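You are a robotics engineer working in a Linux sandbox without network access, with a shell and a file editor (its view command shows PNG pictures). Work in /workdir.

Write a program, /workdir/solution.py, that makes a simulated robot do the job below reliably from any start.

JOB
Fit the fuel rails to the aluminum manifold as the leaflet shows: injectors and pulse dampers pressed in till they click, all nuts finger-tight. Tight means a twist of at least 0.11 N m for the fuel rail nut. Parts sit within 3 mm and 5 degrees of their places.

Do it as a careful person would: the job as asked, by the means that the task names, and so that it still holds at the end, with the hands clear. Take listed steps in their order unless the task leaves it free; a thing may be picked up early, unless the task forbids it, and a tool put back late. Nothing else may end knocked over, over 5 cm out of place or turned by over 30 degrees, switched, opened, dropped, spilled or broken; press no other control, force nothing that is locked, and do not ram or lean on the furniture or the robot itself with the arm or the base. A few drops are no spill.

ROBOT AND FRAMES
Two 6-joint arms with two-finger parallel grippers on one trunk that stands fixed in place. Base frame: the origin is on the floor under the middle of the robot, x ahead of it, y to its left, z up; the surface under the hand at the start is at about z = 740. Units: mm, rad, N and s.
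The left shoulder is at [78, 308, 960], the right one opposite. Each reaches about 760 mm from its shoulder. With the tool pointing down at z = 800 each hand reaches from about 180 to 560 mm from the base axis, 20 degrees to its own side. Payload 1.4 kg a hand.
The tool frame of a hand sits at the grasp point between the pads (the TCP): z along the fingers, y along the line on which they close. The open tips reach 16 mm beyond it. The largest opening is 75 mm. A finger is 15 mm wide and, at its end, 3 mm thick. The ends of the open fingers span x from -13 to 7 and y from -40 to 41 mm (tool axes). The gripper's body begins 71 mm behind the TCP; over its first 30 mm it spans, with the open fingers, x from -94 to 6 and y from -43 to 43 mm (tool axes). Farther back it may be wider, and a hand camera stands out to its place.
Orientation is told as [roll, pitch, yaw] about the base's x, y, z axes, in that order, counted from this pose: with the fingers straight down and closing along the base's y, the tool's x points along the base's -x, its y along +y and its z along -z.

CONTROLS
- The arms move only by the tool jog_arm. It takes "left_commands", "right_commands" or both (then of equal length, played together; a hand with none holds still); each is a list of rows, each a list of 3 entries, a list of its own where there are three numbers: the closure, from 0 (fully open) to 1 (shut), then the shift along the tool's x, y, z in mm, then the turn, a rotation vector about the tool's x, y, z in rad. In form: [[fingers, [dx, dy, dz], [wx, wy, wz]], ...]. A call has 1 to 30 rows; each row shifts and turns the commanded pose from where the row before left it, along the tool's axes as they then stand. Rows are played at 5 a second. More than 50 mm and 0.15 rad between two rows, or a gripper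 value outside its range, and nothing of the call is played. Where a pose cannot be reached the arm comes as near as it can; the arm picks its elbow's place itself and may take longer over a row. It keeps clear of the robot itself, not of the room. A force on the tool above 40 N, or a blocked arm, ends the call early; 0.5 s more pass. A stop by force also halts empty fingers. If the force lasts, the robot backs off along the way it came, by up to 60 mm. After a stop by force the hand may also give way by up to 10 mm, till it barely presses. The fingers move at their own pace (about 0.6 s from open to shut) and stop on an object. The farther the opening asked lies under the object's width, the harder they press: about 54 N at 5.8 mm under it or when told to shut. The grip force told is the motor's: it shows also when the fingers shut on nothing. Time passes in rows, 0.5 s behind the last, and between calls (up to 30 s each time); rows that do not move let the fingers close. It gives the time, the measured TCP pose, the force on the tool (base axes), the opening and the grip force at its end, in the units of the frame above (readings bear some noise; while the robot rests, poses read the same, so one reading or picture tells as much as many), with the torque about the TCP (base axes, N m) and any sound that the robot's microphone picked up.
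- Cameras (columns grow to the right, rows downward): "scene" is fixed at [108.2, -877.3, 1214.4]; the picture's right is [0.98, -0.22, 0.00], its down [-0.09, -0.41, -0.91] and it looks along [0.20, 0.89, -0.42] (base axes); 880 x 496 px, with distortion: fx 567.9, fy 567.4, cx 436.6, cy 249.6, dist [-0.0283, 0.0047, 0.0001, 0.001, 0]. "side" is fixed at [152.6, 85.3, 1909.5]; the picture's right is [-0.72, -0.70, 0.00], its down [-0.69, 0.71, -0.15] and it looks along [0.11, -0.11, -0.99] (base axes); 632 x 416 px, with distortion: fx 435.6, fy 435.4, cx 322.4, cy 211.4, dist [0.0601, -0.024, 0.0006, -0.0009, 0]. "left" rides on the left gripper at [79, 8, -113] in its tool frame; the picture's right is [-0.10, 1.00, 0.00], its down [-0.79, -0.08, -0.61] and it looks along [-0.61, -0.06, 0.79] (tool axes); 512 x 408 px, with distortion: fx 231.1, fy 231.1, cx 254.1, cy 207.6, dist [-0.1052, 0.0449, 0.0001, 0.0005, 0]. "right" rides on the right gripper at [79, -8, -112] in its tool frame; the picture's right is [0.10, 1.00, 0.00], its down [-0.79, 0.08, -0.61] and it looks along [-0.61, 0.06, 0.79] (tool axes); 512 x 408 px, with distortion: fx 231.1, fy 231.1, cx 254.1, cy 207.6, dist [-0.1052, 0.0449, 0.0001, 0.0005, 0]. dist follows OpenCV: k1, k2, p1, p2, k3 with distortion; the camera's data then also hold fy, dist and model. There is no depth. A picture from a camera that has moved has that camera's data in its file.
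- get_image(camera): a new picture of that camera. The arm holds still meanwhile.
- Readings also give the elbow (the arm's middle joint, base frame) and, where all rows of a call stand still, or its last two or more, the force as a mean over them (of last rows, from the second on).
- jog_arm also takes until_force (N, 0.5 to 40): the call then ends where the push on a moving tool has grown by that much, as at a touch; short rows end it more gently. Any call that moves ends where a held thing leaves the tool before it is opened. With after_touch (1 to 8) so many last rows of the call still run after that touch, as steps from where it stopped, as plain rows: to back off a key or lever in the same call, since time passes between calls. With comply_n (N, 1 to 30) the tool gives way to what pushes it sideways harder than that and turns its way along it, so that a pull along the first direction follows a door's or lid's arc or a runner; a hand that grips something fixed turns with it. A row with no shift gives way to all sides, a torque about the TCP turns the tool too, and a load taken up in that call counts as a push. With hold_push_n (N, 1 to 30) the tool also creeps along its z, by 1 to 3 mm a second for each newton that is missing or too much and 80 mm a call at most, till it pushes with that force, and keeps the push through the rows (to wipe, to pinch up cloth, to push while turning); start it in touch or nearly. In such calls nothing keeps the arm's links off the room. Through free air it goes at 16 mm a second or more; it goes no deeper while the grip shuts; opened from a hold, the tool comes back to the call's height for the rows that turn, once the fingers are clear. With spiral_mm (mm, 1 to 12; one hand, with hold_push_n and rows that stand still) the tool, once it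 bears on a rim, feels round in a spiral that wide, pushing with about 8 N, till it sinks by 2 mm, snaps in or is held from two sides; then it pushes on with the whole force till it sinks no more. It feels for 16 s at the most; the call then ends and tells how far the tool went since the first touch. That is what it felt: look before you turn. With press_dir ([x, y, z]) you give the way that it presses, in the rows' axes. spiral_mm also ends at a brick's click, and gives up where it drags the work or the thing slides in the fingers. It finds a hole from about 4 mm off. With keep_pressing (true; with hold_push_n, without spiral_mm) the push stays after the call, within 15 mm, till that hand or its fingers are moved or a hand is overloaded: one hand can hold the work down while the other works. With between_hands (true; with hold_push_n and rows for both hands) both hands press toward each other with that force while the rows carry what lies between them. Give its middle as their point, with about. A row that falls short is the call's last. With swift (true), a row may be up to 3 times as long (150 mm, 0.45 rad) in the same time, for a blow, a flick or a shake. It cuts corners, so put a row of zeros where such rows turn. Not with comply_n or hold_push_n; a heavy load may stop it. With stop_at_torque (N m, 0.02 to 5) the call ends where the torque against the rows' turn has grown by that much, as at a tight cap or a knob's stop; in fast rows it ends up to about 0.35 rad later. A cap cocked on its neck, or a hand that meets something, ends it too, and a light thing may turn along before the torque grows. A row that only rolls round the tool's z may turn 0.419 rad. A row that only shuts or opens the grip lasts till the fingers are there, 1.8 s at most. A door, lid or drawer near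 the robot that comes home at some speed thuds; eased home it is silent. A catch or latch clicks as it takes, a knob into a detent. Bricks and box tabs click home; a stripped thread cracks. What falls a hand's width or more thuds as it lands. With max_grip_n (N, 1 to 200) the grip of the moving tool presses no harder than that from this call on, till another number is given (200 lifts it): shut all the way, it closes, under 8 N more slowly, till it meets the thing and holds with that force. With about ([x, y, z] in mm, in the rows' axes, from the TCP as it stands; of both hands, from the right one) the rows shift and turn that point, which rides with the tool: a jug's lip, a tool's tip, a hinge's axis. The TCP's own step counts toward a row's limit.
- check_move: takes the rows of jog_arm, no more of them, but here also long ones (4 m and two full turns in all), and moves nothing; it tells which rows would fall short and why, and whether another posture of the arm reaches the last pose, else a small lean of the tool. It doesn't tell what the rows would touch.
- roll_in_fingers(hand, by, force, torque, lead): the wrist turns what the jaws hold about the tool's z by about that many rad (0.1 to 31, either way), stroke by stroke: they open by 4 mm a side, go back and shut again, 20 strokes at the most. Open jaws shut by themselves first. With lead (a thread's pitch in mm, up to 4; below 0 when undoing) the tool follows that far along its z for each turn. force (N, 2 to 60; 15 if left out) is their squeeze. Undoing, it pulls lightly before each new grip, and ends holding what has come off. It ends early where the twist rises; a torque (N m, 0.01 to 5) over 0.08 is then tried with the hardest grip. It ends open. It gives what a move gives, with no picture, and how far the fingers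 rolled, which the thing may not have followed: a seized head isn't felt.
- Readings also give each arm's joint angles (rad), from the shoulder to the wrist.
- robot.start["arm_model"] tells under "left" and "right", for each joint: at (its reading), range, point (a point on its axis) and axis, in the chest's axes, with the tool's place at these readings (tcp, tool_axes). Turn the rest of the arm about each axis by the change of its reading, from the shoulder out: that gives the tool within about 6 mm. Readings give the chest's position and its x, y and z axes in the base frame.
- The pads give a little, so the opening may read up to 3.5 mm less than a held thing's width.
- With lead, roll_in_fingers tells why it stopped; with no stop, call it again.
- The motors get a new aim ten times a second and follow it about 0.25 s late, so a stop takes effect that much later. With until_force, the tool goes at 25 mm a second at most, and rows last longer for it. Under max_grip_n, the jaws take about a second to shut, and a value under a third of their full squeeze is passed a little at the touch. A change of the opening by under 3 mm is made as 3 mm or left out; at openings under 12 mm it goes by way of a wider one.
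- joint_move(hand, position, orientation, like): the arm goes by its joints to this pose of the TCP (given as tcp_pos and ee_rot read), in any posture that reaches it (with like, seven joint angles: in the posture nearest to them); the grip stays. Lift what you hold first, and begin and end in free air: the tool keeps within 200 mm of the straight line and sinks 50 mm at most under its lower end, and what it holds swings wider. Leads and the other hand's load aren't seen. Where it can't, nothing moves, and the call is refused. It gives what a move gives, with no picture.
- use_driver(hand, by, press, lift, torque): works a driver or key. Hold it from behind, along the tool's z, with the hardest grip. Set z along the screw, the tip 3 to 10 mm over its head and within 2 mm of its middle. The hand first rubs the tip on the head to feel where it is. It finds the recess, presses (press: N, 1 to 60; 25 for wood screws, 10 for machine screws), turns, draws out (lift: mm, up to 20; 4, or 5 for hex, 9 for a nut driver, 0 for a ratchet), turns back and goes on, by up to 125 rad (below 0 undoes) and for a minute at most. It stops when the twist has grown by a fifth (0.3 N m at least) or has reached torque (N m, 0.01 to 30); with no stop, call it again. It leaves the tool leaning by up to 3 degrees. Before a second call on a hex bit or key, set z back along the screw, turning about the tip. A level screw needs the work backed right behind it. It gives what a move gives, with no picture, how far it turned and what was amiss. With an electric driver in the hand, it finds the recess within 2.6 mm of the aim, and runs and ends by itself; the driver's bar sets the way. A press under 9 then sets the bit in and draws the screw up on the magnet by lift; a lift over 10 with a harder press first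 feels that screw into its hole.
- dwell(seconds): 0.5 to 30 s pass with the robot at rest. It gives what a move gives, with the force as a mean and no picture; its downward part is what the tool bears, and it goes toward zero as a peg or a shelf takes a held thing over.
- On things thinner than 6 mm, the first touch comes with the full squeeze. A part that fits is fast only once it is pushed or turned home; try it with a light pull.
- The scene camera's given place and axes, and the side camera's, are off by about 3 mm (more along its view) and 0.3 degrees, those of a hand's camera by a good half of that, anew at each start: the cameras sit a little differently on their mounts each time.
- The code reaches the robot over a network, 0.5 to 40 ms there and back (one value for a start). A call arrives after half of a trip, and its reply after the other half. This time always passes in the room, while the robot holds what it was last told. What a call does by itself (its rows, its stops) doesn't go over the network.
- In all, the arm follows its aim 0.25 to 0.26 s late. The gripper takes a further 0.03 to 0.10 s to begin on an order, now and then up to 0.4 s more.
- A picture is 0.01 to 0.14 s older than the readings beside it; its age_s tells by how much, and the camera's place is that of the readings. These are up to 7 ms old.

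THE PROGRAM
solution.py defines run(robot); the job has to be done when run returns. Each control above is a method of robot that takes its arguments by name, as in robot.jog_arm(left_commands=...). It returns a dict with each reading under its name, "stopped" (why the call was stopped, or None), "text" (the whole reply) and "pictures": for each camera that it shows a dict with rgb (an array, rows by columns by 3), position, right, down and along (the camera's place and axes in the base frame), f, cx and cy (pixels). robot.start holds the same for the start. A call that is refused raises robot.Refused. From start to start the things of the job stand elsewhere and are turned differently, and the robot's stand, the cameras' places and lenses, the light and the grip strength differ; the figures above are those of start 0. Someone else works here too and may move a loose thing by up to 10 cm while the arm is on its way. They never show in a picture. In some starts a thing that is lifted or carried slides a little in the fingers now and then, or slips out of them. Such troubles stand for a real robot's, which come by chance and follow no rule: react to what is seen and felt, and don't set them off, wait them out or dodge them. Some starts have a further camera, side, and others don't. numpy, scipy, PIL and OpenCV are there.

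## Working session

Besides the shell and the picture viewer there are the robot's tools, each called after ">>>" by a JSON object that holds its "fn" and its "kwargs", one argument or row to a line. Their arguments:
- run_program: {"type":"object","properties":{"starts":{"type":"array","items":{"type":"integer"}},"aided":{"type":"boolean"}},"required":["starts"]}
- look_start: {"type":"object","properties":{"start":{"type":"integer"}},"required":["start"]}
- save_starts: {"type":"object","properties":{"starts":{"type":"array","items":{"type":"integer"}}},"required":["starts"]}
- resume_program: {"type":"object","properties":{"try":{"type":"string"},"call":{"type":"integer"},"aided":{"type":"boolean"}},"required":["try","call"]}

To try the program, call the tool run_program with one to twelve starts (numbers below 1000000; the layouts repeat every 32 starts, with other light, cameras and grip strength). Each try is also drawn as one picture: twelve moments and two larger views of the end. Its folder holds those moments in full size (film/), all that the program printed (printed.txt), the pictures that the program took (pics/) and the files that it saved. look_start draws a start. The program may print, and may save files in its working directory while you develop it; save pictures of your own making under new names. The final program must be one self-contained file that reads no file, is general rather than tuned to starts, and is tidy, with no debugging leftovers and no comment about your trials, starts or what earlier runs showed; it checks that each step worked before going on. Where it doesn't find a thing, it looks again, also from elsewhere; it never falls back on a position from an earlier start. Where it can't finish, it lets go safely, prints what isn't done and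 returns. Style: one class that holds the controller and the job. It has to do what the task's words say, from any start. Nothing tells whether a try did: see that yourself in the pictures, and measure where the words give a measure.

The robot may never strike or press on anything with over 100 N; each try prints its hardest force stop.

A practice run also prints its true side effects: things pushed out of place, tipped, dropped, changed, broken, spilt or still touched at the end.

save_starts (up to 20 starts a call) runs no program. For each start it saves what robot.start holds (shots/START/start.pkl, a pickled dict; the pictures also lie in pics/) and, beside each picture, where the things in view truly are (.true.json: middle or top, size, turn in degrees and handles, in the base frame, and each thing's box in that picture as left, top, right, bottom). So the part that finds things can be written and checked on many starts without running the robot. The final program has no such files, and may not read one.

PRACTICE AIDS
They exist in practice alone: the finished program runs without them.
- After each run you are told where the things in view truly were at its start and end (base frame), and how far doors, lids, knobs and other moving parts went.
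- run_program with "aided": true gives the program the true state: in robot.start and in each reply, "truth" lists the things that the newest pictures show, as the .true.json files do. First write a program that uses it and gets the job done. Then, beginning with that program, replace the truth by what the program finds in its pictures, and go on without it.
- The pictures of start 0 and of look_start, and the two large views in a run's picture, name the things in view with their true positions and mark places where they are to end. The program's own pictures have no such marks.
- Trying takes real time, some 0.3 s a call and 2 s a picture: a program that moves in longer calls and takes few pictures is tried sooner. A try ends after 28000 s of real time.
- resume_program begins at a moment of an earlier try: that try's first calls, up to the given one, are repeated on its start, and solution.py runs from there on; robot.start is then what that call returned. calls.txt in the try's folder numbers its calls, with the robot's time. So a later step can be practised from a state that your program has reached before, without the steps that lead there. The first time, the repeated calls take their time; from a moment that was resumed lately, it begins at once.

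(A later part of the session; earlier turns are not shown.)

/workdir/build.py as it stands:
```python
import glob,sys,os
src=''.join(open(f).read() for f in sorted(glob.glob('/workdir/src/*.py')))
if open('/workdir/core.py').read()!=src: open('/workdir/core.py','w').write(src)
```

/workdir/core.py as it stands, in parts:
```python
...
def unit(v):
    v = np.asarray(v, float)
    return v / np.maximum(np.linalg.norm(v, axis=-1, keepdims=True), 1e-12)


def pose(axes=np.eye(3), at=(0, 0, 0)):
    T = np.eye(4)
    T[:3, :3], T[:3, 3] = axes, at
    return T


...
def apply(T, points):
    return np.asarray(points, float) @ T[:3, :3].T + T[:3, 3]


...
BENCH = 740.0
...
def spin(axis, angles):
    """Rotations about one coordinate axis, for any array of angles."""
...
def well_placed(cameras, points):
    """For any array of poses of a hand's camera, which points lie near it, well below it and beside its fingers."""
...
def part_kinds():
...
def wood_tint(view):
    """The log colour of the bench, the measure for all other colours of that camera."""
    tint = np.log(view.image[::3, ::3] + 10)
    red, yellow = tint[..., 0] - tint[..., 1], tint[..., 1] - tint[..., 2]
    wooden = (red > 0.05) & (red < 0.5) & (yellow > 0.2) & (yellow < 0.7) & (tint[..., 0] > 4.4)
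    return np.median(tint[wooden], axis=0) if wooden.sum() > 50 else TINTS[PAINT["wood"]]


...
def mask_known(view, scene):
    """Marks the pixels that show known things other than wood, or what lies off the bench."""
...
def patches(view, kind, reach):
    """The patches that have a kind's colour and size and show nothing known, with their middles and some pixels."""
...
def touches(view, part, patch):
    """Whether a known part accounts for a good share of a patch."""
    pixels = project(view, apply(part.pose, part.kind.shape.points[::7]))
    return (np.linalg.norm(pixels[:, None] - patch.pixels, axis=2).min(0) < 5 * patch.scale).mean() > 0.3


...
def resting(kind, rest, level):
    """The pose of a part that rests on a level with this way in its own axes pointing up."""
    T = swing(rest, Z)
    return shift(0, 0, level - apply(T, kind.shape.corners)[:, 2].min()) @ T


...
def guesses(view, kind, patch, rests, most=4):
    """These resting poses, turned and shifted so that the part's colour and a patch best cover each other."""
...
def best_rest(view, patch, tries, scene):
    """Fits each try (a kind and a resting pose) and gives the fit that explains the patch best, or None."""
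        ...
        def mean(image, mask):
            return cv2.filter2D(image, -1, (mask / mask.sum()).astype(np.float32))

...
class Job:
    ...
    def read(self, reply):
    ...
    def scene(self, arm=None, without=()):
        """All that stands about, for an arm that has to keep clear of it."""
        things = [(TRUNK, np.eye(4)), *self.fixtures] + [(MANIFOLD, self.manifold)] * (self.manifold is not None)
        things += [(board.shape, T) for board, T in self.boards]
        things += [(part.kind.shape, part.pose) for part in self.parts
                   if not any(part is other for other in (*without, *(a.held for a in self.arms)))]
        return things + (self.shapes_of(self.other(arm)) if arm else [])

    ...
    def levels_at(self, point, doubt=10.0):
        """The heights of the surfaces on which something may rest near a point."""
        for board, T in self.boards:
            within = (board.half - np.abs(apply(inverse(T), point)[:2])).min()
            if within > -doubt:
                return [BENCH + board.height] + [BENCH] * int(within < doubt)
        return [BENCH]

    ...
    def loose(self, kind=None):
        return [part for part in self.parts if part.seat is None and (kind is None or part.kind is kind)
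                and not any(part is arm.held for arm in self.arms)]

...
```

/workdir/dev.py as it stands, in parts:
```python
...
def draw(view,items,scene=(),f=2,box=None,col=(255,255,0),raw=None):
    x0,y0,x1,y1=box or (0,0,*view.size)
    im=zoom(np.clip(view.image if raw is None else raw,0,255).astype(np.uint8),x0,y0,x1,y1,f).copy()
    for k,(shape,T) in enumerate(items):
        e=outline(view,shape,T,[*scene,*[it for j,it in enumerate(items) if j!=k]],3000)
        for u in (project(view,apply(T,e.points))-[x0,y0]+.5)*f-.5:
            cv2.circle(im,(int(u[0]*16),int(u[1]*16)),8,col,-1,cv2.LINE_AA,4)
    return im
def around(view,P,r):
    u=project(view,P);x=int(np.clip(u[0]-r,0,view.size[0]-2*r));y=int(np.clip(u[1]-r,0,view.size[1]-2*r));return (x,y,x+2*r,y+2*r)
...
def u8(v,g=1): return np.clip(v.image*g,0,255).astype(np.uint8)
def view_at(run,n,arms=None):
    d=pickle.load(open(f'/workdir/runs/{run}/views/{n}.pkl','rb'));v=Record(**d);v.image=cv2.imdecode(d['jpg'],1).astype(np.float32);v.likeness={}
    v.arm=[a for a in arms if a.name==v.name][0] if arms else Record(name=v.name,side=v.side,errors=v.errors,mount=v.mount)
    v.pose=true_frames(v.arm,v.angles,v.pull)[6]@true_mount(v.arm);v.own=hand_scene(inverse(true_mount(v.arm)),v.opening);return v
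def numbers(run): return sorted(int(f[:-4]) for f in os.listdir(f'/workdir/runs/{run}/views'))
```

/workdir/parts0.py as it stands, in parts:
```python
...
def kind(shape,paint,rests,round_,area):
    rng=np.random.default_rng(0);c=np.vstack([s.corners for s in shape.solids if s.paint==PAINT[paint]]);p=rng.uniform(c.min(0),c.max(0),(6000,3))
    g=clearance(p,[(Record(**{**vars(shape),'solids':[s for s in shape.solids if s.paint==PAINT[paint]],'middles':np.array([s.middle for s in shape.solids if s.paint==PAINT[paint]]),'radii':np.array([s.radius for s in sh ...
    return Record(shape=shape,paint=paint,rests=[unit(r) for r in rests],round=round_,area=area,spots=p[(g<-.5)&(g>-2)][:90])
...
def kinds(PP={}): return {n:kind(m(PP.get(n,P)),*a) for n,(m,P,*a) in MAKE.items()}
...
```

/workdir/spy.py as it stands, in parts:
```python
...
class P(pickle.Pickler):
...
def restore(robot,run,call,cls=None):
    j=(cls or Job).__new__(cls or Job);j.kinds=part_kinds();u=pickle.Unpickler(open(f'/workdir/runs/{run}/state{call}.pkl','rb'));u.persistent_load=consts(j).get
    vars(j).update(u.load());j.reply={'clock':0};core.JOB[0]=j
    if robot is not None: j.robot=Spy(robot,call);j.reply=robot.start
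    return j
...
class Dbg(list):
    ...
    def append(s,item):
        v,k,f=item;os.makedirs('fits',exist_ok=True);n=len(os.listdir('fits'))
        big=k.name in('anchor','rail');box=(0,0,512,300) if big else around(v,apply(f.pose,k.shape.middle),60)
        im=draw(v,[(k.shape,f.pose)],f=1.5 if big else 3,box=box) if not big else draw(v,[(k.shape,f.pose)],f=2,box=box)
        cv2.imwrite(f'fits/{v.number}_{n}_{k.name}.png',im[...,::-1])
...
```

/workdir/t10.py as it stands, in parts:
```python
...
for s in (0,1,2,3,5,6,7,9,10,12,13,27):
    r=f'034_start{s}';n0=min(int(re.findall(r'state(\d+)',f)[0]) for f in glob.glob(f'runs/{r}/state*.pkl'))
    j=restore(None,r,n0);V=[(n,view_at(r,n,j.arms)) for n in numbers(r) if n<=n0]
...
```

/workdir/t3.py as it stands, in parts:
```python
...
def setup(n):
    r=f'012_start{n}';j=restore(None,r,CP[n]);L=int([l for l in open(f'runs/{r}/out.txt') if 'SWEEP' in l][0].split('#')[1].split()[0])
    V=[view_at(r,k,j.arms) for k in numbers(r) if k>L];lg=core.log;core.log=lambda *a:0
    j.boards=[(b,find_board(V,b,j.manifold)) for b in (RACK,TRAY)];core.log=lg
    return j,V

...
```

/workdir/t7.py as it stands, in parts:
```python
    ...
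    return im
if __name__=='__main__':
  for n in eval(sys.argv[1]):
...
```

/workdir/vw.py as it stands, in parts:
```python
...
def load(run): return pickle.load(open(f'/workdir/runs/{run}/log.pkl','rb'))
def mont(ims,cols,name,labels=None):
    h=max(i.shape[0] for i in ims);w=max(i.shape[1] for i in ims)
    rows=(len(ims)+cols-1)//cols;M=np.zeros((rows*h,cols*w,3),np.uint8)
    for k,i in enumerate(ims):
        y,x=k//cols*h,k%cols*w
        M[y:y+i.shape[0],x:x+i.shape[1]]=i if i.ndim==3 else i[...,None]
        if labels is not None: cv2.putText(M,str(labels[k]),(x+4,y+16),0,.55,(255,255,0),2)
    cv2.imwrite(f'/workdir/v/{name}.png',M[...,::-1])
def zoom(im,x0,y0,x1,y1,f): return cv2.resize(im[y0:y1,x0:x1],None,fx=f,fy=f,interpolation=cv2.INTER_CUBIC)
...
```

View /workdir/v/a.png

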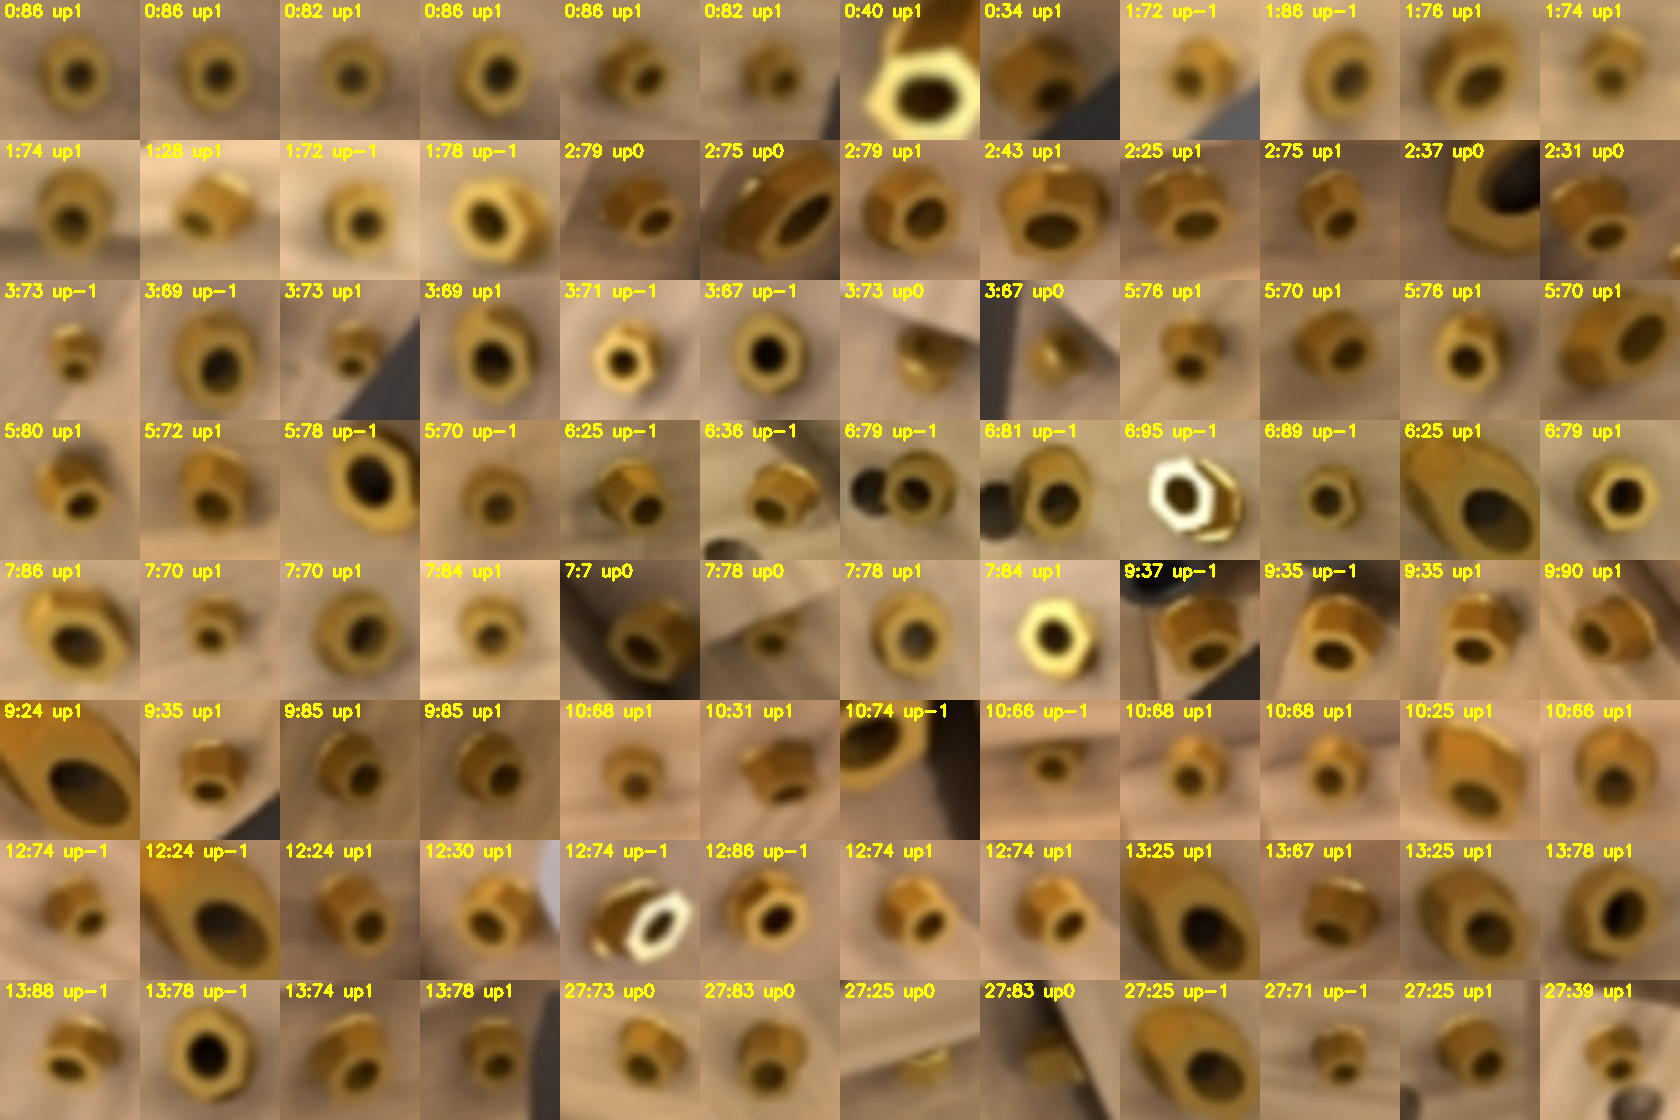

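View /workdir/v/b.png

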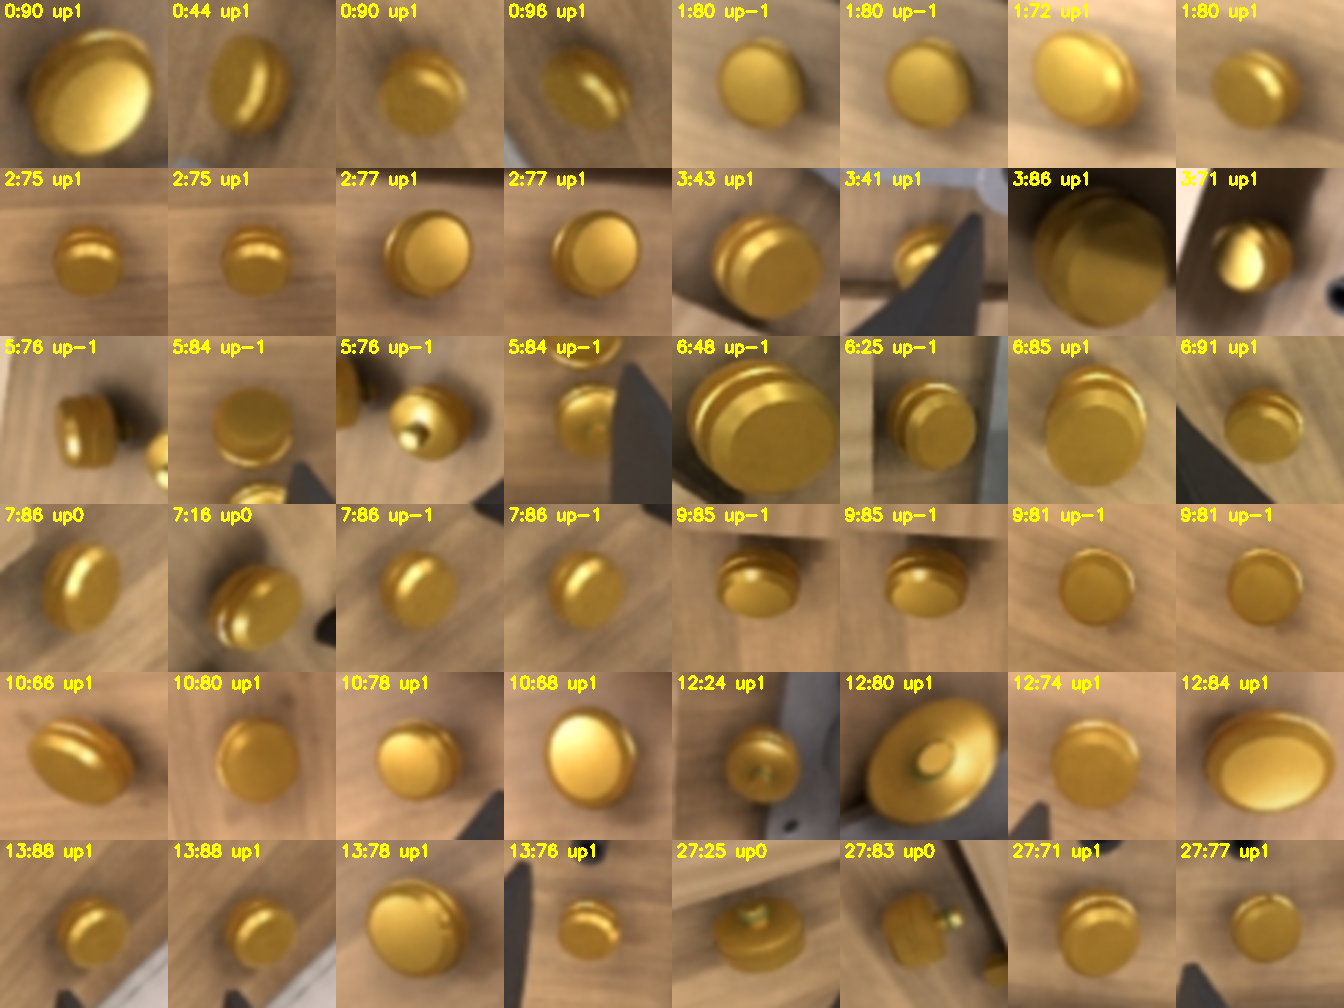

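```bash
cd /workdir && nproc && free -g | head -2 && cat src/c_vision.py && cat src/z_dev.py
```

```text
2
               total        used        free      shared  buff/cache   available
Mem:               3           0           3           0           0           3

# ---------------------------------------------------------------------------
# Seeing: bodies are fitted to pictures by their painted outlines
# ---------------------------------------------------------------------------

TINTS = np.log(np.array(list(PAINTS.values())) + 10.0)
GREY = np.full((3, 3), 1 / 3)
TINT_METRIC = GREY / 0.55 ** 2 + (np.eye(3) - GREY) / 0.13 ** 2


def view_of(picture):
    """A picture with its camera; the pose's axes are right, down and along."""
    u, _, v = np.linalg.svd(np.array([picture["right"], picture["down"], picture["along"]], float).T)
    return Record(image=cv2.GaussianBlur(picture["rgb"].astype(np.float32), (0, 0), 0.6),
                  pose=pose(u @ v, picture["position"]), dist=np.array(picture.get("dist", np.zeros(5)), float),
                  focal=np.array([picture["f"], picture.get("fy", picture["f"])]),
                  centre=np.array([picture["cx"], picture["cy"]]), size=np.array(picture["rgb"].shape[1::-1]),
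                  own=[], likeness={}, wood=TINTS[PAINT["wood"]])


def project(view, points):
    """Pixels of points; those behind or far beside the camera land far outside the picture."""
    local = apply(inverse(view.pose), points)
    x, y = np.moveaxis(local[..., :2] / np.maximum(local[..., 2:], 1e-3), -1, 0)
    r = np.minimum(x * x + y * y, 3.0)
    k1, k2, p1, p2, k3 = view.dist
    gain = 1 + r * (k1 + r * (k2 + r * k3))
    xy = np.where(r < 3.0, x * y, 0)
    warped = np.stack([x * gain + 2 * p1 * xy + p2 * (r + 2 * np.minimum(x * x, 3)),
                       y * gain + 2 * p2 * xy + p1 * (r + 2 * np.minimum(y * y, 3))], -1)
    return np.clip(warped * view.focal + view.centre, -2e4, 2e4)


def rays_of(view, pixels):
    K = np.array([[view.focal[0], 0, view.centre[0]], [0, view.focal[1], view.centre[1]], [0, 0, 1]])
    flat = cv2.undistortPointsIter(np.asarray(pixels, float).reshape(-1, 1, 2), K, view.dist, None, None,
                                   (cv2.TERM_CRITERIA_COUNT, 12, 0)).reshape(-1, 2)
    return unit(np.c_[flat, np.ones(len(flat))] @ view.pose[:3, :3].T)


def on_level(view, pixels, height):
    """Where the pixels' rays cross a level plane."""
    rays = rays_of(view, pixels)
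    return view.pose[:3, 3] + rays * (height - view.pose[2, 3]) / np.minimum(rays[:, 2:], -1e-3)


def inside(view, pixels, border=2.0):
    return ((pixels > border) & (pixels < view.size - 1 - border)).all(-1)


def sample(image, pixels):
    pixels = pixels.astype(np.float32)
    return cv2.remap(image, pixels[..., 0], pixels[..., 1], cv2.INTER_LINEAR, borderMode=cv2.BORDER_REPLICATE)


def in_sight(view):
    """What rides with the camera, as part of a scene."""
    return [(shape, view.pose @ T) for shape, T in view.own]


def shown(view, points, scene):
    """Which of these points the view shows, with nothing of the scene before them."""
    rays = points - view.pose[:3, 3]
    depth = cast(view.pose[:3, 3], unit(rays), [*scene, *in_sight(view)])[0]
    return inside(view, project(view, points)) & (depth > np.linalg.norm(rays, axis=1) - 1)


def well_placed(cameras, points):
    """For any array of poses of a hand's camera, which points lie near it, well below it and beside its fingers."""
    local = apply_all(np.linalg.inv(cameras), points)
    x, y = np.moveaxis(local[..., :2] / np.maximum(local[..., 2:], 1e-3), -1, 0)
    distance = np.linalg.norm(local, axis=-1)
    steep = cameras[..., None, 2, 3] - points[:, 2] > 0.62 * distance
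    return (np.abs(x) < 1.0) & (y > -0.78) & (y < np.clip(np.abs(x) - 0.5, -0.12, 0.4)) & (distance < 380) & steep


def outline(view, shape, T, scene=(), most=700):
    """The visible points of a body where its paint meets another, with the colour step expected there."""
    eye = view.pose[:3, 3]
    facing = np.einsum("nkj,nj->nk", shape.normals, apply(inverse(T), eye) - shape.points) > 0
    rows = np.flatnonzero(facing[:, 0] != facing[:, 1])
    rows = rows[inside(view, project(view, apply(T, shape.points[rows])))]
    rows = rows[np.linspace(0, len(rows) - 1, min(len(rows), 3 * most)).astype(int)]
    points = apply(T, shape.points[rows])
    distance = np.linalg.norm(points - eye, axis=1)
    across = np.cross(shape.tangents[rows] @ T[:3, :3].T, unit(points - eye))
    front = distance - 6 / np.maximum(np.linalg.norm(across, axis=1), 0.3)
    outward = unit(across)
    outward *= np.sign((outward * (shape.normals[rows].sum(1) @ T[:3, :3].T)).sum(1))[:, None]
    step = outward * (0.9 * distance / view.focal[0])[:, None]
    depth, paint, owner, _ = cast(eye, unit(np.vstack([points - step, points + step]) - eye),
                                  [(shape, T), *scene, *in_sight(view)])
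    n = len(rows)
    pixels = project(view, points)
    span = np.linalg.norm(project(view, points + 0.1 * shape.tangents[rows] @ T[:3, :3].T) - pixels, axis=1) * 10
    keep = ((owner[:n] == 0) & (paint[:n] == shape.paints[rows]) & (depth[:n] > front)
            & (depth[n:] > front) & (np.abs(TINTS[paint[n:]] - TINTS[paint[:n]]).max(1) > 0.25))
    keep = np.flatnonzero(keep)
    keep = keep[np.linspace(0, len(keep) - 1, min(len(keep), most)).astype(int)]
    expected = TINTS[paint[n:][keep]] - TINTS[paint[:n][keep]]
    filters = expected @ TINT_METRIC
    filters /= (filters * expected).sum(1, keepdims=True)
    return Record(rows=rows[keep], points=shape.points[rows[keep]], outward=outward[keep] @ T[:3, :3],
                  filters=filters, weights=np.minimum(shape.lengths[rows] * span / 2.5, 1.0)[keep])


def find_edges(view, edge, T, reach):
    """For each outline point the nearest strong colour step across it: its offset in pixels and its strength."""
    points = apply(T, edge.points)
    pixels = project(view, points)
    normal = unit(project(view, points + 0.1 * edge.outward @ T[:3, :3].T) - pixels)
    pitch = 0.5 if reach <= 6 else 1.0
    along = np.arange(-reach - 1.5, reach + 1.51, pitch)
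    profile = sample(view.image, pixels[:, None] + normal[:, None] * along[:, None]) + 10
    level = (profile / profile.mean(1, keepdims=True) * edge.filters[:, None]).sum(2)
    width = int(2 / pitch)
    rise = level[:, width:] - level[:, :-width]
    offsets = (along[width:] + along[:-width]) / 2
    left, mid, right = rise[:, :-2], rise[:, 1:-1], rise[:, 2:]
    merit = np.where((mid >= left) & (mid > right), np.minimum(mid, 0.7), 0)
    merit = merit * np.exp(-0.5 * (offsets[1:-1] / (0.75 * reach)) ** 2)
    rows, best = np.arange(len(merit)), merit.argmax(1)
    a, b, c = left[rows, best], mid[rows, best], right[rows, best]
    offset = offsets[1:-1][best] + pitch * np.clip((c - a) / np.maximum(2 * (2 * b - a - c), 1e-6), -0.5, 0.5)
    strength = np.clip((b - 0.1) / 0.25, 0, 1) * (merit[rows, best] > 0)
    return Record(normal=normal, target=pixels + normal * offset[:, None], offset=offset, strength=strength)


def slopes(view, points, normal, centre):
    """How far the points move along their normals, in pixels, as the body is nudged about centre."""
    pixels = project(view, points)
    by_shift = np.stack([((project(view, points + 0.05 * e) - pixels) * normal).sum(1) for e in (X, Y, Z)], 1) * 20
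    return np.c_[by_shift, np.cross(points - centre, by_shift)]


def stiffness(sigma_shift, sigma_turn, axes=np.eye(3)):
    """The information matrix of a pose known to these spreads along and about the given axes."""
    A = np.kron(np.eye(2), axes)
    return A @ np.diag(1 / np.r_[np.ones(3) * sigma_shift, np.ones(3) * sigma_turn] ** 2) @ A.T


def pivoted(prior, lever):
    """The same knowledge of a pose, given about a point that lies at lever from the pose's origin."""
    carry = np.block([[np.eye(3), np.cross(lever, np.eye(3))], [np.zeros((3, 3)), np.eye(3)]])
    return carry.T @ prior @ carry


def fit(views, shape, T, prior, scene=(), reaches=(8, 5, 3, 2), mean=None, most=500):
    """Moves a body from T till its outline lies on the pictures' edges; prior ties it to mean.

    The score is the share of the visible outline that is found within about a pixel.
    """
    mean = T if mean is None else mean
    seen = np.zeros((6, 6))
    for reach in reaches:
        edges = [(view, outline(view, shape, T, scene, most)) for view in views]
        edges = [(view, edge, find_edges(view, edge, T, reach)) for view, edge in edges if len(edge.points) > 3]
        if not edges:
            return Record(pose=T, score=0.0, count=0.0, seen=seen, scores=[])
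        for scale in (reach / 2, reach / 3, reach / 4):
            seen, pull, shares = np.zeros((6, 6)), np.zeros(6), []
            for view, edge, found in edges:
                points = apply(T, edge.points)
                miss = ((found.target - project(view, points)) * found.normal).sum(1)
                J = slopes(view, points, found.normal, T[:3, 3])
                weight = edge.weights * found.strength / (1 + (miss / scale) ** 2) ** 2 / (2 * scale) ** 2
                seen += J.T @ (J * weight[:, None])
                pull += J.T @ (weight * miss)
                shares.append((edge.weights @ (found.strength * np.exp(-0.5 * (miss / 0.9) ** 2)), edge.weights.sum()))
            T = nudged(T, np.linalg.solve(seen + prior, pull - prior @ difference(T, mean)))
    matched, count = np.sum(shares, axis=0)
    return Record(pose=T, score=matched / count, count=count, seen=seen, scores=[m / c for m, c in shares])



import pickle, sys, time, os
DEBUG = []
T0 = time.time()
JOB = [None]
HOOK = [lambda *a: 0]


def tell(h):
    T=h.pose@h.grasp;a=h.site.anchor
    return f"{h.arm.name[0]}@{'rack' if a is RACK else 'seat' if a else ''}{h.pose[:2,3].round().astype(int)} t{np.degrees(np.arccos(np.clip(h.pose[2,2],-1,1))):.0f} l{np.degrees(np.arccos(-T[2,2])):.0f} w{h.width:.1f}"
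np.set_printoptions(precision=2, suppress=True, linewidth=170)


def log(*words):
    job = JOB[0]
    print("%4.0f #%d" % (job.reply["clock"] if job else 0, getattr(getattr(job, "robot", 0), "calls", 0)), *words, flush=True)


def keep(view):
    view.number = JOB[0].robot.calls
    os.makedirs("views", exist_ok=True)
    slim = {k: x for k, x in vars(view).items() if k not in ("likeness", "own", "arm", "image")}
    slim.update(name=view.arm.name, errors=view.arm.errors.copy(), mount=view.arm.mount, side=view.arm.side,
                jpg=cv2.imencode(".png", np.clip(view.image + 0.5, 0, 255).astype(np.uint8))[1])
    pickle.dump(slim, open("views/%d.pkl" % view.number, "wb"))
```

```bash
cd /workdir && cat vw.py | head -40; cat > t11.py <<'E'
from spy import *
import glob,multiprocessing as mp
def work(s):
    out=[]
    r=f'034_start{s}';n0=min(int(re.findall(r'state(\d+)',f)[0]) for f in glob.glob(f'runs/{r}/state*.pkl'))
    j=restore(None,r,n0);parts=[p for p in j.parts if p.kind.paint=='brass']
    txt=open(f'runs/{r}/out.txt').read();late=[int(x) for x in re.findall(r'#(\d+)    confirm nut',txt)][:2]
    for n in [n for n in numbers(r) if n<=n0 or n in late]:
        v=view_at(r,n,j.arms);v.wood=wood_tint(v);mask_known(v,j.scene(without=j.loose()))
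        for patch in patches(v,j.kinds['nut'],330)+[p for p in patches(v,j.kinds['damper'],330) if p.area>=9*150]:
            ps=[p for p in parts if touches(v,p,patch)]
            if len(ps)!=1: continue
            p=ps[0];kind=p.kind;c=apply(p.pose,kind.shape.middle);d=np.linalg.norm(v.pose[:3,3]-c);el=(v.pose[2,3]-c[2])/d
            if not well_placed(v.pose,c[None])[0] and n not in late: continue
            rests=[resting(kind,rest,level) for rest in kind.rests for level in j.levels_at(patch.spot,20)]
            tries=[(kind,T) for rest in rests for T in guesses(v,kind,patch,[rest],2)]
            if kind.name=='nut': tries+=[(kind,T@spin(2,a)) for _,T in tries if abs(T[2,2])>.9 for a in(.35,.7)]
            f=best_rest(v,patch,tries,j.scene(without=j.loose()))
            if f: out.append((s,parts.index(p),kind.name,c,n,d,el,unit(v.pose[:3,3]-c),[(g.pose,g.misfit,g.merit,g.score,g.visible) for g in [f]+f.rivals]))
    return out
if __name__=='__main__':
    with mp.Pool(2) as P: R=sum(P.map(work,(0,1,2,3,5,6,7,9,10,12,13,27),1),[])
    pickle.dump(R,open('brass.pkl','wb'));print(len(R))
E
OMP_NUM_THREADS=1 OPENBLAS_NUM_THREADS=1 timeout 550 python3 t11.py
```

```text
import pickle,cv2,numpy as np,sys
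def load(run): return pickle.load(open(f'/workdir/runs/{run}/log.pkl','rb'))
def mont(ims,cols,name,labels=None):
    h=max(i.shape[0] for i in ims);w=max(i.shape[1] for i in ims)
    rows=(len(ims)+cols-1)//cols;M=np.zeros((rows*h,cols*w,3),np.uint8)
    for k,i in enumerate(ims):
        y,x=k//cols*h,k%cols*w
        M[y:y+i.shape[0],x:x+i.shape[1]]=i if i.ndim==3 else i[...,None]
        if labels is not None: cv2.putText(M,str(labels[k]),(x+4,y+16),0,.55,(255,255,0),2)
    cv2.imwrite(f'/workdir/v/{name}.png',M[...,::-1])
def zoom(im,x0,y0,x1,y1,f): return cv2.resize(im[y0:y1,x0:x1],None,fx=f,fy=f,interpolation=cv2.INTER_CUBIC)
def grid(im,f=2,x0=0,y0=0,x1=512,y1=260,step=20):
    z=zoom(im,x0,y0,x1,y1,f).copy()
    for x in range((x0+step-1)//step*step,x1,step):
        for y in range((y0+step-1)//step*step,y1,step):
            cv2.circle(z,(int((x-x0+.5)*f),int((y-y0+.5)*f)),1,(255,255,0),-1)
        if x%(2*step)==0: cv2.putText(z,str(x),(int((x-x0)*f)-10,10),0,.35,(255,255,0),1)
    for y in range((y0+step-1)//step*step,y1,step):
        if y%(2*step)==0: cv2.putText(z,str(y),(0,int((y-y0)*f)+4),0,.35,(255,255,0),1)
    return zmultiprocessing.pool.RemoteTraceback: 
"""
Traceback (most recent call last):
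  File "/workdir/t11.py", line 19, in work
    if f: out.append((s,parts.index(p),kind.name,c,n,d,el,unit(v.pose[:3,3]-c),[(g.pose,g.misfit,g.merit,g.score,g.visible) for g in [f]+f.rivals]))
                        ~~~~~~~~~~~^^^
ValueError: The truth value of an array with more than one element is ambiguous. Use a.any() or a.all()
"""

The above exception was the direct cause of the following exception:

Traceback (most recent call last):
  File "/workdir/t11.py", line 22, in <module>
    with mp.Pool(2) as P: R=sum(P.map(work,(0,1,2,3,5,6,7,9,10,12,13,27),1),[])
                                ~~~~~^^^^^^^^^^^^^^^^^^^^^^^^^^^^^^^^^^^^^^
ValueError: The truth value of an array with more than one element is ambiguous. Use a.any() or a.all()
```

```bash
cd /workdir && sed -i 's/parts.index(p)/[q is p for q in parts].index(True)/' t11.py && time OMP_NUM_THREADS=1 OPENBLAS_NUM_THREADS=1 timeout 550 python3 t11.py && cat > t12.py <<'E'
import pickle,numpy as np
np.set_printoptions(precision=2,suppress=True,linewidth=170)
R=pickle.load(open('brass.pkl','rb'))
cls=lambda T:0 if T[2,2]>.8 else 1 if T[2,2]<-.8 else 2
import itertools
for name in('damper','nut'):
  for key,g in itertools.groupby(sorted([r for r in R if r[2]==name],key=lambda r:r[:2]+(r[5],)),lambda r:r[:2]):
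    g=list(g);s=''
    for r in g[:6]:
        c=[min([m-.6*me for T,m,me,_,_ in r[8] if cls(T)==k],default=9) for k in range(3)]
        s+=f' |d{r[5]:.0f} e{r[6]:.1f} {100*(c[1]-c[0]):4.0f} {100*(c[2]-c[0]):4.0f}'
    print(name[0],key,g[0][3].round().astype(int),s)
E
python3 t12.py
```

```text
233
d (0, 0) [ 447 -130  754]  |d157 e0.9   15   63 |d244 e0.9   24   -5 |d307 e0.9    6   19 |d322 e0.7    3   13
d (0, 1) [572 -98 753]  |d267 e0.8    7   17 |d331 e0.8    8    8
d (1, 1) [ 199 -438  754]  |d284 e1.0   16   48
d (1, 2) [ 300 -524  754]  |d303 e0.9   25   26 |d341 e0.5  -26   28
d (2, 2) [ 548 -373  754]  |d251 e0.6   36   12 |d322 e0.8   12   15
d (2, 3) [ 228 -315  754]  |d221 e0.3   45   42 |d297 e0.9   18   26
d (3, 0) [ 361 -176  753]  |d241 e0.8   22   29 |d275 e1.0    4   36 |d290 e0.8    4   16 |d292 e1.0    3   34 |d317 e0.9   35   55 |d319 e0.9   23   27
d (3, 5) [ 201 -333  754]  |d176 e0.9   30    9 |d292 e0.9    1   25
d (5, 2) [ 241 -262  753]  |d264 e0.2   12    0 |d285 e0.9   -2   -2
d (5, 3) [ 283 -256  754]  |d248 e0.3  -81  -31 |d322 e0.8    5   16
d (6, 0) [ 370 -182  754]  |d199 e0.8   30   18 |d288 e1.0    6   48 |d303 e0.8   -2   12 |d319 e0.9   21    9 |d320 e1.0 -814 -765
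d (6, 5) [ 544 -193  754]  |d261 e0.9   21   33 |d278 e0.6   34    9
d (7, 0) [ 504 -181  755]  |d281 e0.9    9   16 |d283 e0.2   18   11 |d283 e0.2   -0   13
d (7, 1) [ 534 -296  754]  |d317 e0.8    8   12 |d345 e0.2   41   38 |d367 e0.1 -757 -786
d (9, 4) [ 478 -379  754]  |d332 e0.2   66   44
d (9, 5) [ 388 -362  754]  |d307 e1.0   -6   31 |d340 e0.2   50   48
d (10, 0) [ 438 -582  754]  |d295 e0.9    7   32 |d298 e0.5   -3   -7 |d320 e0.5   28   12
d (10, 1) [ 201 -428  754]  |d171 e1.0  796  796 |d298 e0.9   25   31 |d303 e1.0   23   29
d (12, 1) [ 472 -159  753]  |d196 e0.8    4   15 |d268 e0.9   11   34 |d275 e0.9   13   10 |d278 e0.9    6   21 |d296 e0.9   -3    2 |d299 e0.8    1    1
d (12, 5) [ 418 -469  754]  |d263 e0.9    4   17 |d290 e0.9   21   10
d (13, 4) [ 329 -414  754]  |d282 e0.9   23   21 |d341 e0.2   40   37
d (27, 1) [ 552 -317  755]  |d100 e0.5   -4  -48 |d279 e0.2   59   35 |d296 e0.9    2   -1 |d332 e0.7   -4  -36
d (27, 5) [ 286 -301  754]  |d294 e0.8   19   21
n (0, 2) [ 312 -394  745]  |d194 e0.3    3   29 |d306 e1.0    6   32 |d353 e0.4   -1    9
n (0, 3) [ 278 -392  745]  |d172 e0.3    4   25 |d300 e1.0   -1   25 |d307 e1.0    9   39
n (0, 4) [ 317 -244  761]  |d227 e0.6   22   27
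n (0, 5) [ 338 -121  745]  |d176 e0.9   38   53 |d194 e0.8    4   -2 |d194 e0.8   14   20 |d202 e1.0   13   76 |d260 e0.8   30   26 |d273 e0.9   15   26
n (1, 0) [ 432 -490  746]  |d292 e0.6   15   13 |d300 e1.0    6   38 |d324 e0.8   12   14
n (1, 3) [ 530 -327  746]  |d172 e0.3    8   26 |d288 e0.9   24   33 |d304 e0.9   10   14
n (1, 4) [ 476 -323  761]  |d164 e0.2   13   38 |d176 e0.9   23   37 |d267 e0.9    6   30
n (1, 5) [ 332 -323  761]  |d198 e0.8   17    9 |d198 e0.8   34   33 |d264 e1.0    4   33 |d290 e0.9   16   30
n (2, 0) [ 424 -123  749]  |d295 e0.9    9   14 |d320 e0.8   16   13 |d320 e0.9   12   30
n (2, 1) [ 334 -220  762]  |d172 e0.3   29   27 |d269 e0.9   15   31 |d284 e0.8   16   35
n (2, 4) [ 507 -235  746]  |d179 e0.9    9   33 |d332 e0.8   12   20 |d332 e0.8   18   15
n (2, 5) [ 385 -123  749]  |d179 e0.4   23   43 |d197 e1.0    9   77 |d281 e0.9   12   31 |d292 e0.6   22   22 |d303 e0.9   24   33 |d306 e0.8   19   18
n (3, 1) [ 527 -413  746]  |d174 e0.5   23   22 |d267 e1.0    5   43 |d348 e0.7   15   18
n (3, 2) [ 480 -448  746]  |d173 e0.5   27   36 |d268 e1.0   17   38 |d330 e0.7   11    3 |d330 e0.7   17   20
n (3, 3) [ 337 -271  762]  |d250 e0.8   25   35 |d273 e1.0  -15   34
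n (3, 4) [ 407 -411  749]  |d130 e0.7   16  -10 |d173 e0.9    3  -12
n (5, 0) [ 454 -231  762]  |d173 e0.9   23   36 |d253 e0.2   13   19 |d270 e1.0    7   40 |d320 e0.8   15   23
n (5, 1) [ 379 -176  762]  |d174 e0.3   10   52 |d260 e0.9   10   14 |d273 e1.0   14   32 |d315 e0.8   23   35 |d328 e0.8    2   -1
n (5, 4) [ 567 -286  745]  |d236 e0.7   20   24 |d304 e0.8   14   22 |d315 e0.8   19   21 |d366 e0.2   -8   16
n (5, 5) [ 394 -344  745]  |d255 e1.0   14   56 |d293 e0.9    5   22
n (6, 1) [ 428 -210  761]  |d206 e0.8   37   47 |d311 e0.8    8   16 |d318 e1.0   -2   47
n (6, 2) [ 439 -349  762]  |d177 e0.9   13   26 |d197 e0.3   17   52 |d273 e1.0   10   37 |d275 e1.0    6   45
n (6, 3) [ 231 -338  745]  |d129 e0.6   10   12 |d310 e1.0    5   32 |d334 e0.9   -1    2
n (6, 4) [ 329 -279  761]  |d176 e0.3   17   18 |d249 e0.9   20   46 |d272 e1.0   10   42 |d284 e1.0    9   40
n (7, 2) [ 408 -453  746]  |d173 e0.3    5   40 |d271 e0.9   19   39 |d283 e1.0   10   39
n (7, 3) [ 326 -274  762]  |d170 e0.3   14   22 |d271 e1.0    7   34 |d282 e1.0    8   26 |d308 e0.1   48   35
n (7, 4) [ 352 -190  749]  |d147 e0.5   11   20 |d259 e0.9   28   44 |d270 e1.0   12   39 |d283 e0.9    3    3 |d316 e0.9    7   10 |d337 e0.7   12   25
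n (7, 5) [ 221 -309  745]  |d180 e0.4   19   10 |d257 e1.0    4   33 |d290 e1.0   18   26
n (9, 0) [ 447 -150  762]  |d177 e0.3   13   24 |d282 e1.0    2   30 |d284 e0.7    8   16 |d300 e0.8    5   24
n (9, 1) [ 443 -189  761]  |d174 e0.3    7   50 |d185 e0.3   12   31 |d292 e0.9   16   36 |d326 e0.7   15   23
n (9, 2) [ 482 -221  762]  |d214 e0.3   11   54 |d232 e0.2    8   32 |d247 e0.9   17   43 |d272 e0.9   16   37 |d312 e0.9   16   31
n (9, 3) [ 682 -159  746]  |d326 e0.8   16   19
n (10, 2) [ 343 -378  761]  |d169 e0.9   34   48 |d187 e0.8   28   44 |d317 e0.9    8   21
n (10, 3) [ 499 -395  761]  |d225 e0.7    2    5 |d243 e0.9   20   27 |d251 e1.0   13   23 |d294 e0.8    4   -9 |d296 e0.5   13   -2
n (10, 4) [ 304 -475  761]  |d175 e0.9   28   43 |d319 e0.9   17   21
n (10, 5) [ 425 -362  762]  |d177 e0.9   28   47 |d243 e0.6    5   21 |d254 e0.9   12   34 |d309 e0.7   18   15 |d324 e0.8   21   27
n (12, 0) [ 377 -272  762]  |d174 e0.8   26   51 |d219 e0.3   11   18 |d244 e0.9   16   41 |d320 e0.8   18   27
n (12, 2) [ 424 -172  746]  |d177 e0.9   12   32 |d271 e0.9   11   31 |d292 e0.9   10   23 |d302 e0.8   22   27 |d307 e0.8   18   17 |d324 e0.8   23   21
n (12, 3) [ 232 -253  746]  |d220 e0.3   19   42 |d290 e1.0   -2   39 |d301 e0.8   21   35
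n (12, 4) [ 337 -307  761]  |d172 e0.3   11   25 |d309 e0.8   21   21
n (13, 1) [ 335 -232  762]  |d158 e0.4   12   25 |d172 e0.3   13   38 |d320 e0.8    9   12
n (13, 2) [ 374 -219  762]  |d175 e0.3    4   19 |d259 e1.0   18   48 |d261 e0.9   20   38 |d309 e0.8   23   29
n (13, 3) [ 338 -317  762]  |d85 e0.7   65   60 |d248 e1.0   -3   59
n (13, 5) [ 510 -300  745]  |d208 e0.4    0 -850 |d319 e0.8   18   23
n (27, 0) [ 590 -399  749]  |d179 e0.3   22   19 |d304 e0.8   19   25 |d331 e0.8   19   14 |d360 e0.2    5   20
n (27, 2) [ 536 -273  749]  |d298 e0.9   -5  -19
n (27, 3) [ 381 -270  762]  |d134 e0.4   33   62 |d255 e0.9   22   39 |d265 e1.0    0   41
n (27, 4) [ 483 -216  761]  |d173 e0.3   12   22 |d281 e0.9   20   36 |d315 e0.8   15   14
real	0m32.067s
user	1m1.006s
sys	0m0.642s
```

```bash
cd /workdir && cat > t12.py <<'E'
from dev import *
R=pickle.load(open('brass.pkl','rb'));K=part_kinds()
cls=lambda T:0 if T[2,2]>.8 else 1 if T[2,2]<-.8 else 2
true={('damper',5,2):2,('damper',5,3):1,('damper',12,1):1,('damper',27,1):2,('nut',3,4):2,('nut',27,2):2}
for name in('damper','nut'):
  C=K[name].spots.mean(0)
  for w,cap in((0,0),(.002,.2),(.004,.3),(.008,.3)):
    bad=[];n=0
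    for key,g in itertools.groupby(sorted([r for r in R if r[2]==name],key=lambda r:r[:2]+(r[5],)),lambda r:r[:2]):
        g=list(g)
        for a in g:
          for b in g:
            if a[4]==b[4] or a[7]@b[7]>.85 or b[5]>a[5]+40 or a[6]<.6: continue
            p=apply(a[8][0][0],C);ray=a[7]
            def cost(f):
                q=apply(f[0],C)-p;off=np.linalg.norm(np.cross(q,ray))
                return f[1]-.6*f[2]+min(w*off**2,cap)+[0,.05,.02][cls(f[0])]
            f=min(b[8],key=cost);n+=1
            if cls(f[0])!=true.get((name,*key),0): bad.append((key,round(b[5]),round(b[6],1),cls(f[0])))
    print(name,w,n,len(bad),[(k,d,float(e),c) for k,d,e,c in bad][:14])
E
python3 t12.py
```

```text
damper 0 68 31 [((0, 0), 244, 0.9, 2), ((1, 2), 341, 0.5, 1), ((5, 2), 264, 0.2, 0), ((6, 0), 320, 1.0, 1), ((10, 0), 298, 0.5, 2), ((12, 1), 196, 0.8, 0), ((12, 1), 296, 0.9, 0), ((12, 1), 299, 0.8, 0), ((12, 1), 196, 0.8, 0), ((12, 1), 296, 0.9, 0), ((12, 1), 299, 0.8, 0), ((12, 1), 296, 0.9, 0), ((12, 1), 299, 0.8, 0), ((12, 1), 268, 0.9, 0)]
damper 0.002 68 30 [((0, 0), 244, 0.9, 2), ((1, 2), 341, 0.5, 1), ((5, 2), 264, 0.2, 0), ((6, 0), 320, 1.0, 1), ((10, 0), 298, 0.5, 1), ((12, 1), 196, 0.8, 0), ((12, 1), 296, 0.9, 0), ((12, 1), 299, 0.8, 2), ((12, 1), 196, 0.8, 0), ((12, 1), 296, 0.9, 0), ((12, 1), 299, 0.8, 2), ((12, 1), 296, 0.9, 0), ((12, 1), 299, 0.8, 2), ((12, 1), 268, 0.9, 0)]
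damper 0.004 68 30 [((0, 0), 244, 0.9, 2), ((1, 2), 341, 0.5, 1), ((5, 2), 264, 0.2, 0), ((6, 0), 320, 1.0, 1), ((10, 0), 298, 0.5, 1), ((12, 1), 196, 0.8, 0), ((12, 1), 296, 0.9, 0), ((12, 1), 299, 0.8, 2), ((12, 1), 196, 0.8, 0), ((12, 1), 296, 0.9, 0), ((12, 1), 299, 0.8, 2), ((12, 1), 296, 0.9, 0), ((12, 1), 299, 0.8, 2), ((12, 1), 268, 0.9, 0)]
damper 0.008 68 30 [((0, 0), 244, 0.9, 2), ((1, 2), 341, 0.5, 1), ((5, 2), 264, 0.2, 0), ((6, 0), 320, 1.0, 1), ((10, 0), 298, 0.5, 2), ((12, 1), 196, 0.8, 0), ((12, 1), 296, 0.9, 0), ((12, 1), 299, 0.8, 2), ((12, 1), 196, 0.8, 0), ((12, 1), 296, 0.9, 0), ((12, 1), 299, 0.8, 2), ((12, 1), 296, 0.9, 0), ((12, 1), 299, 0.8, 2), ((12, 1), 268, 0.9, 0)]
nut 0 218 1 [((3, 3), 273, 1.0, 1)]
nut 0.002 218 3 [((2, 5), 197, 1.0, 1), ((2, 5), 197, 1.0, 1), ((3, 3), 273, 1.0, 1)]
nut 0.004 218 3 [((2, 5), 197, 1.0, 1), ((2, 5), 197, 1.0, 1), ((3, 3), 273, 1.0, 1)]
nut 0.008 218 7 [((0, 2), 194, 0.3, 1), ((0, 3), 172, 0.3, 1), ((0, 3), 172, 0.3, 1), ((2, 5), 197, 1.0, 1), ((2, 5), 197, 1.0, 1), ((3, 3), 273, 1.0, 1), ((10, 3), 225, 0.7, 2)]
```

```bash
cd /workdir && cat > t13.py <<'E'
from spy import *
import glob
R=pickle.load(open('brass.pkl','rb'));K=part_kinds()
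cls=lambda T:0 if T[2,2]>.8 else 1 if T[2,2]<-.8 else 2
ims=[];L=[]
for s,i,want,m in((12,1,1,3),(5,3,1,1),(5,2,2,1),(27,1,2,2),(2,3,0,1),(0,0,0,1)):
    r=f'034_start{s}';n0=min(int(re.findall(r'state(\d+)',f)[0]) for f in glob.glob(f'runs/{r}/state*.pkl'));j=restore(None,r,n0)
    for x in sorted([x for x in R if x[:2]==(s,i)],key=lambda x:x[5])[:m]:
        v=view_at(r,x[4],j.arms);rad=int(min(60,7500/x[5]));box=around(v,x[3],rad);f=260/(2*rad)
        ims.append(zoom(u8(v),*box,f));L.append(f'{s}:{x[4]}')
        g=[g for g in x[8] if cls(g[0])==want][0];ims.append(draw(v,[(K['damper'].shape,g[0])],f=f,box=box,col=(0,0,255)));L.append(f'{g[1]:.2f} {g[2]:.2f} z{g[0][2,3]-BENCH:.0f}')
mont(ims,6,'a',L)
E
python3 t13.py
```

```text
(no output)
```

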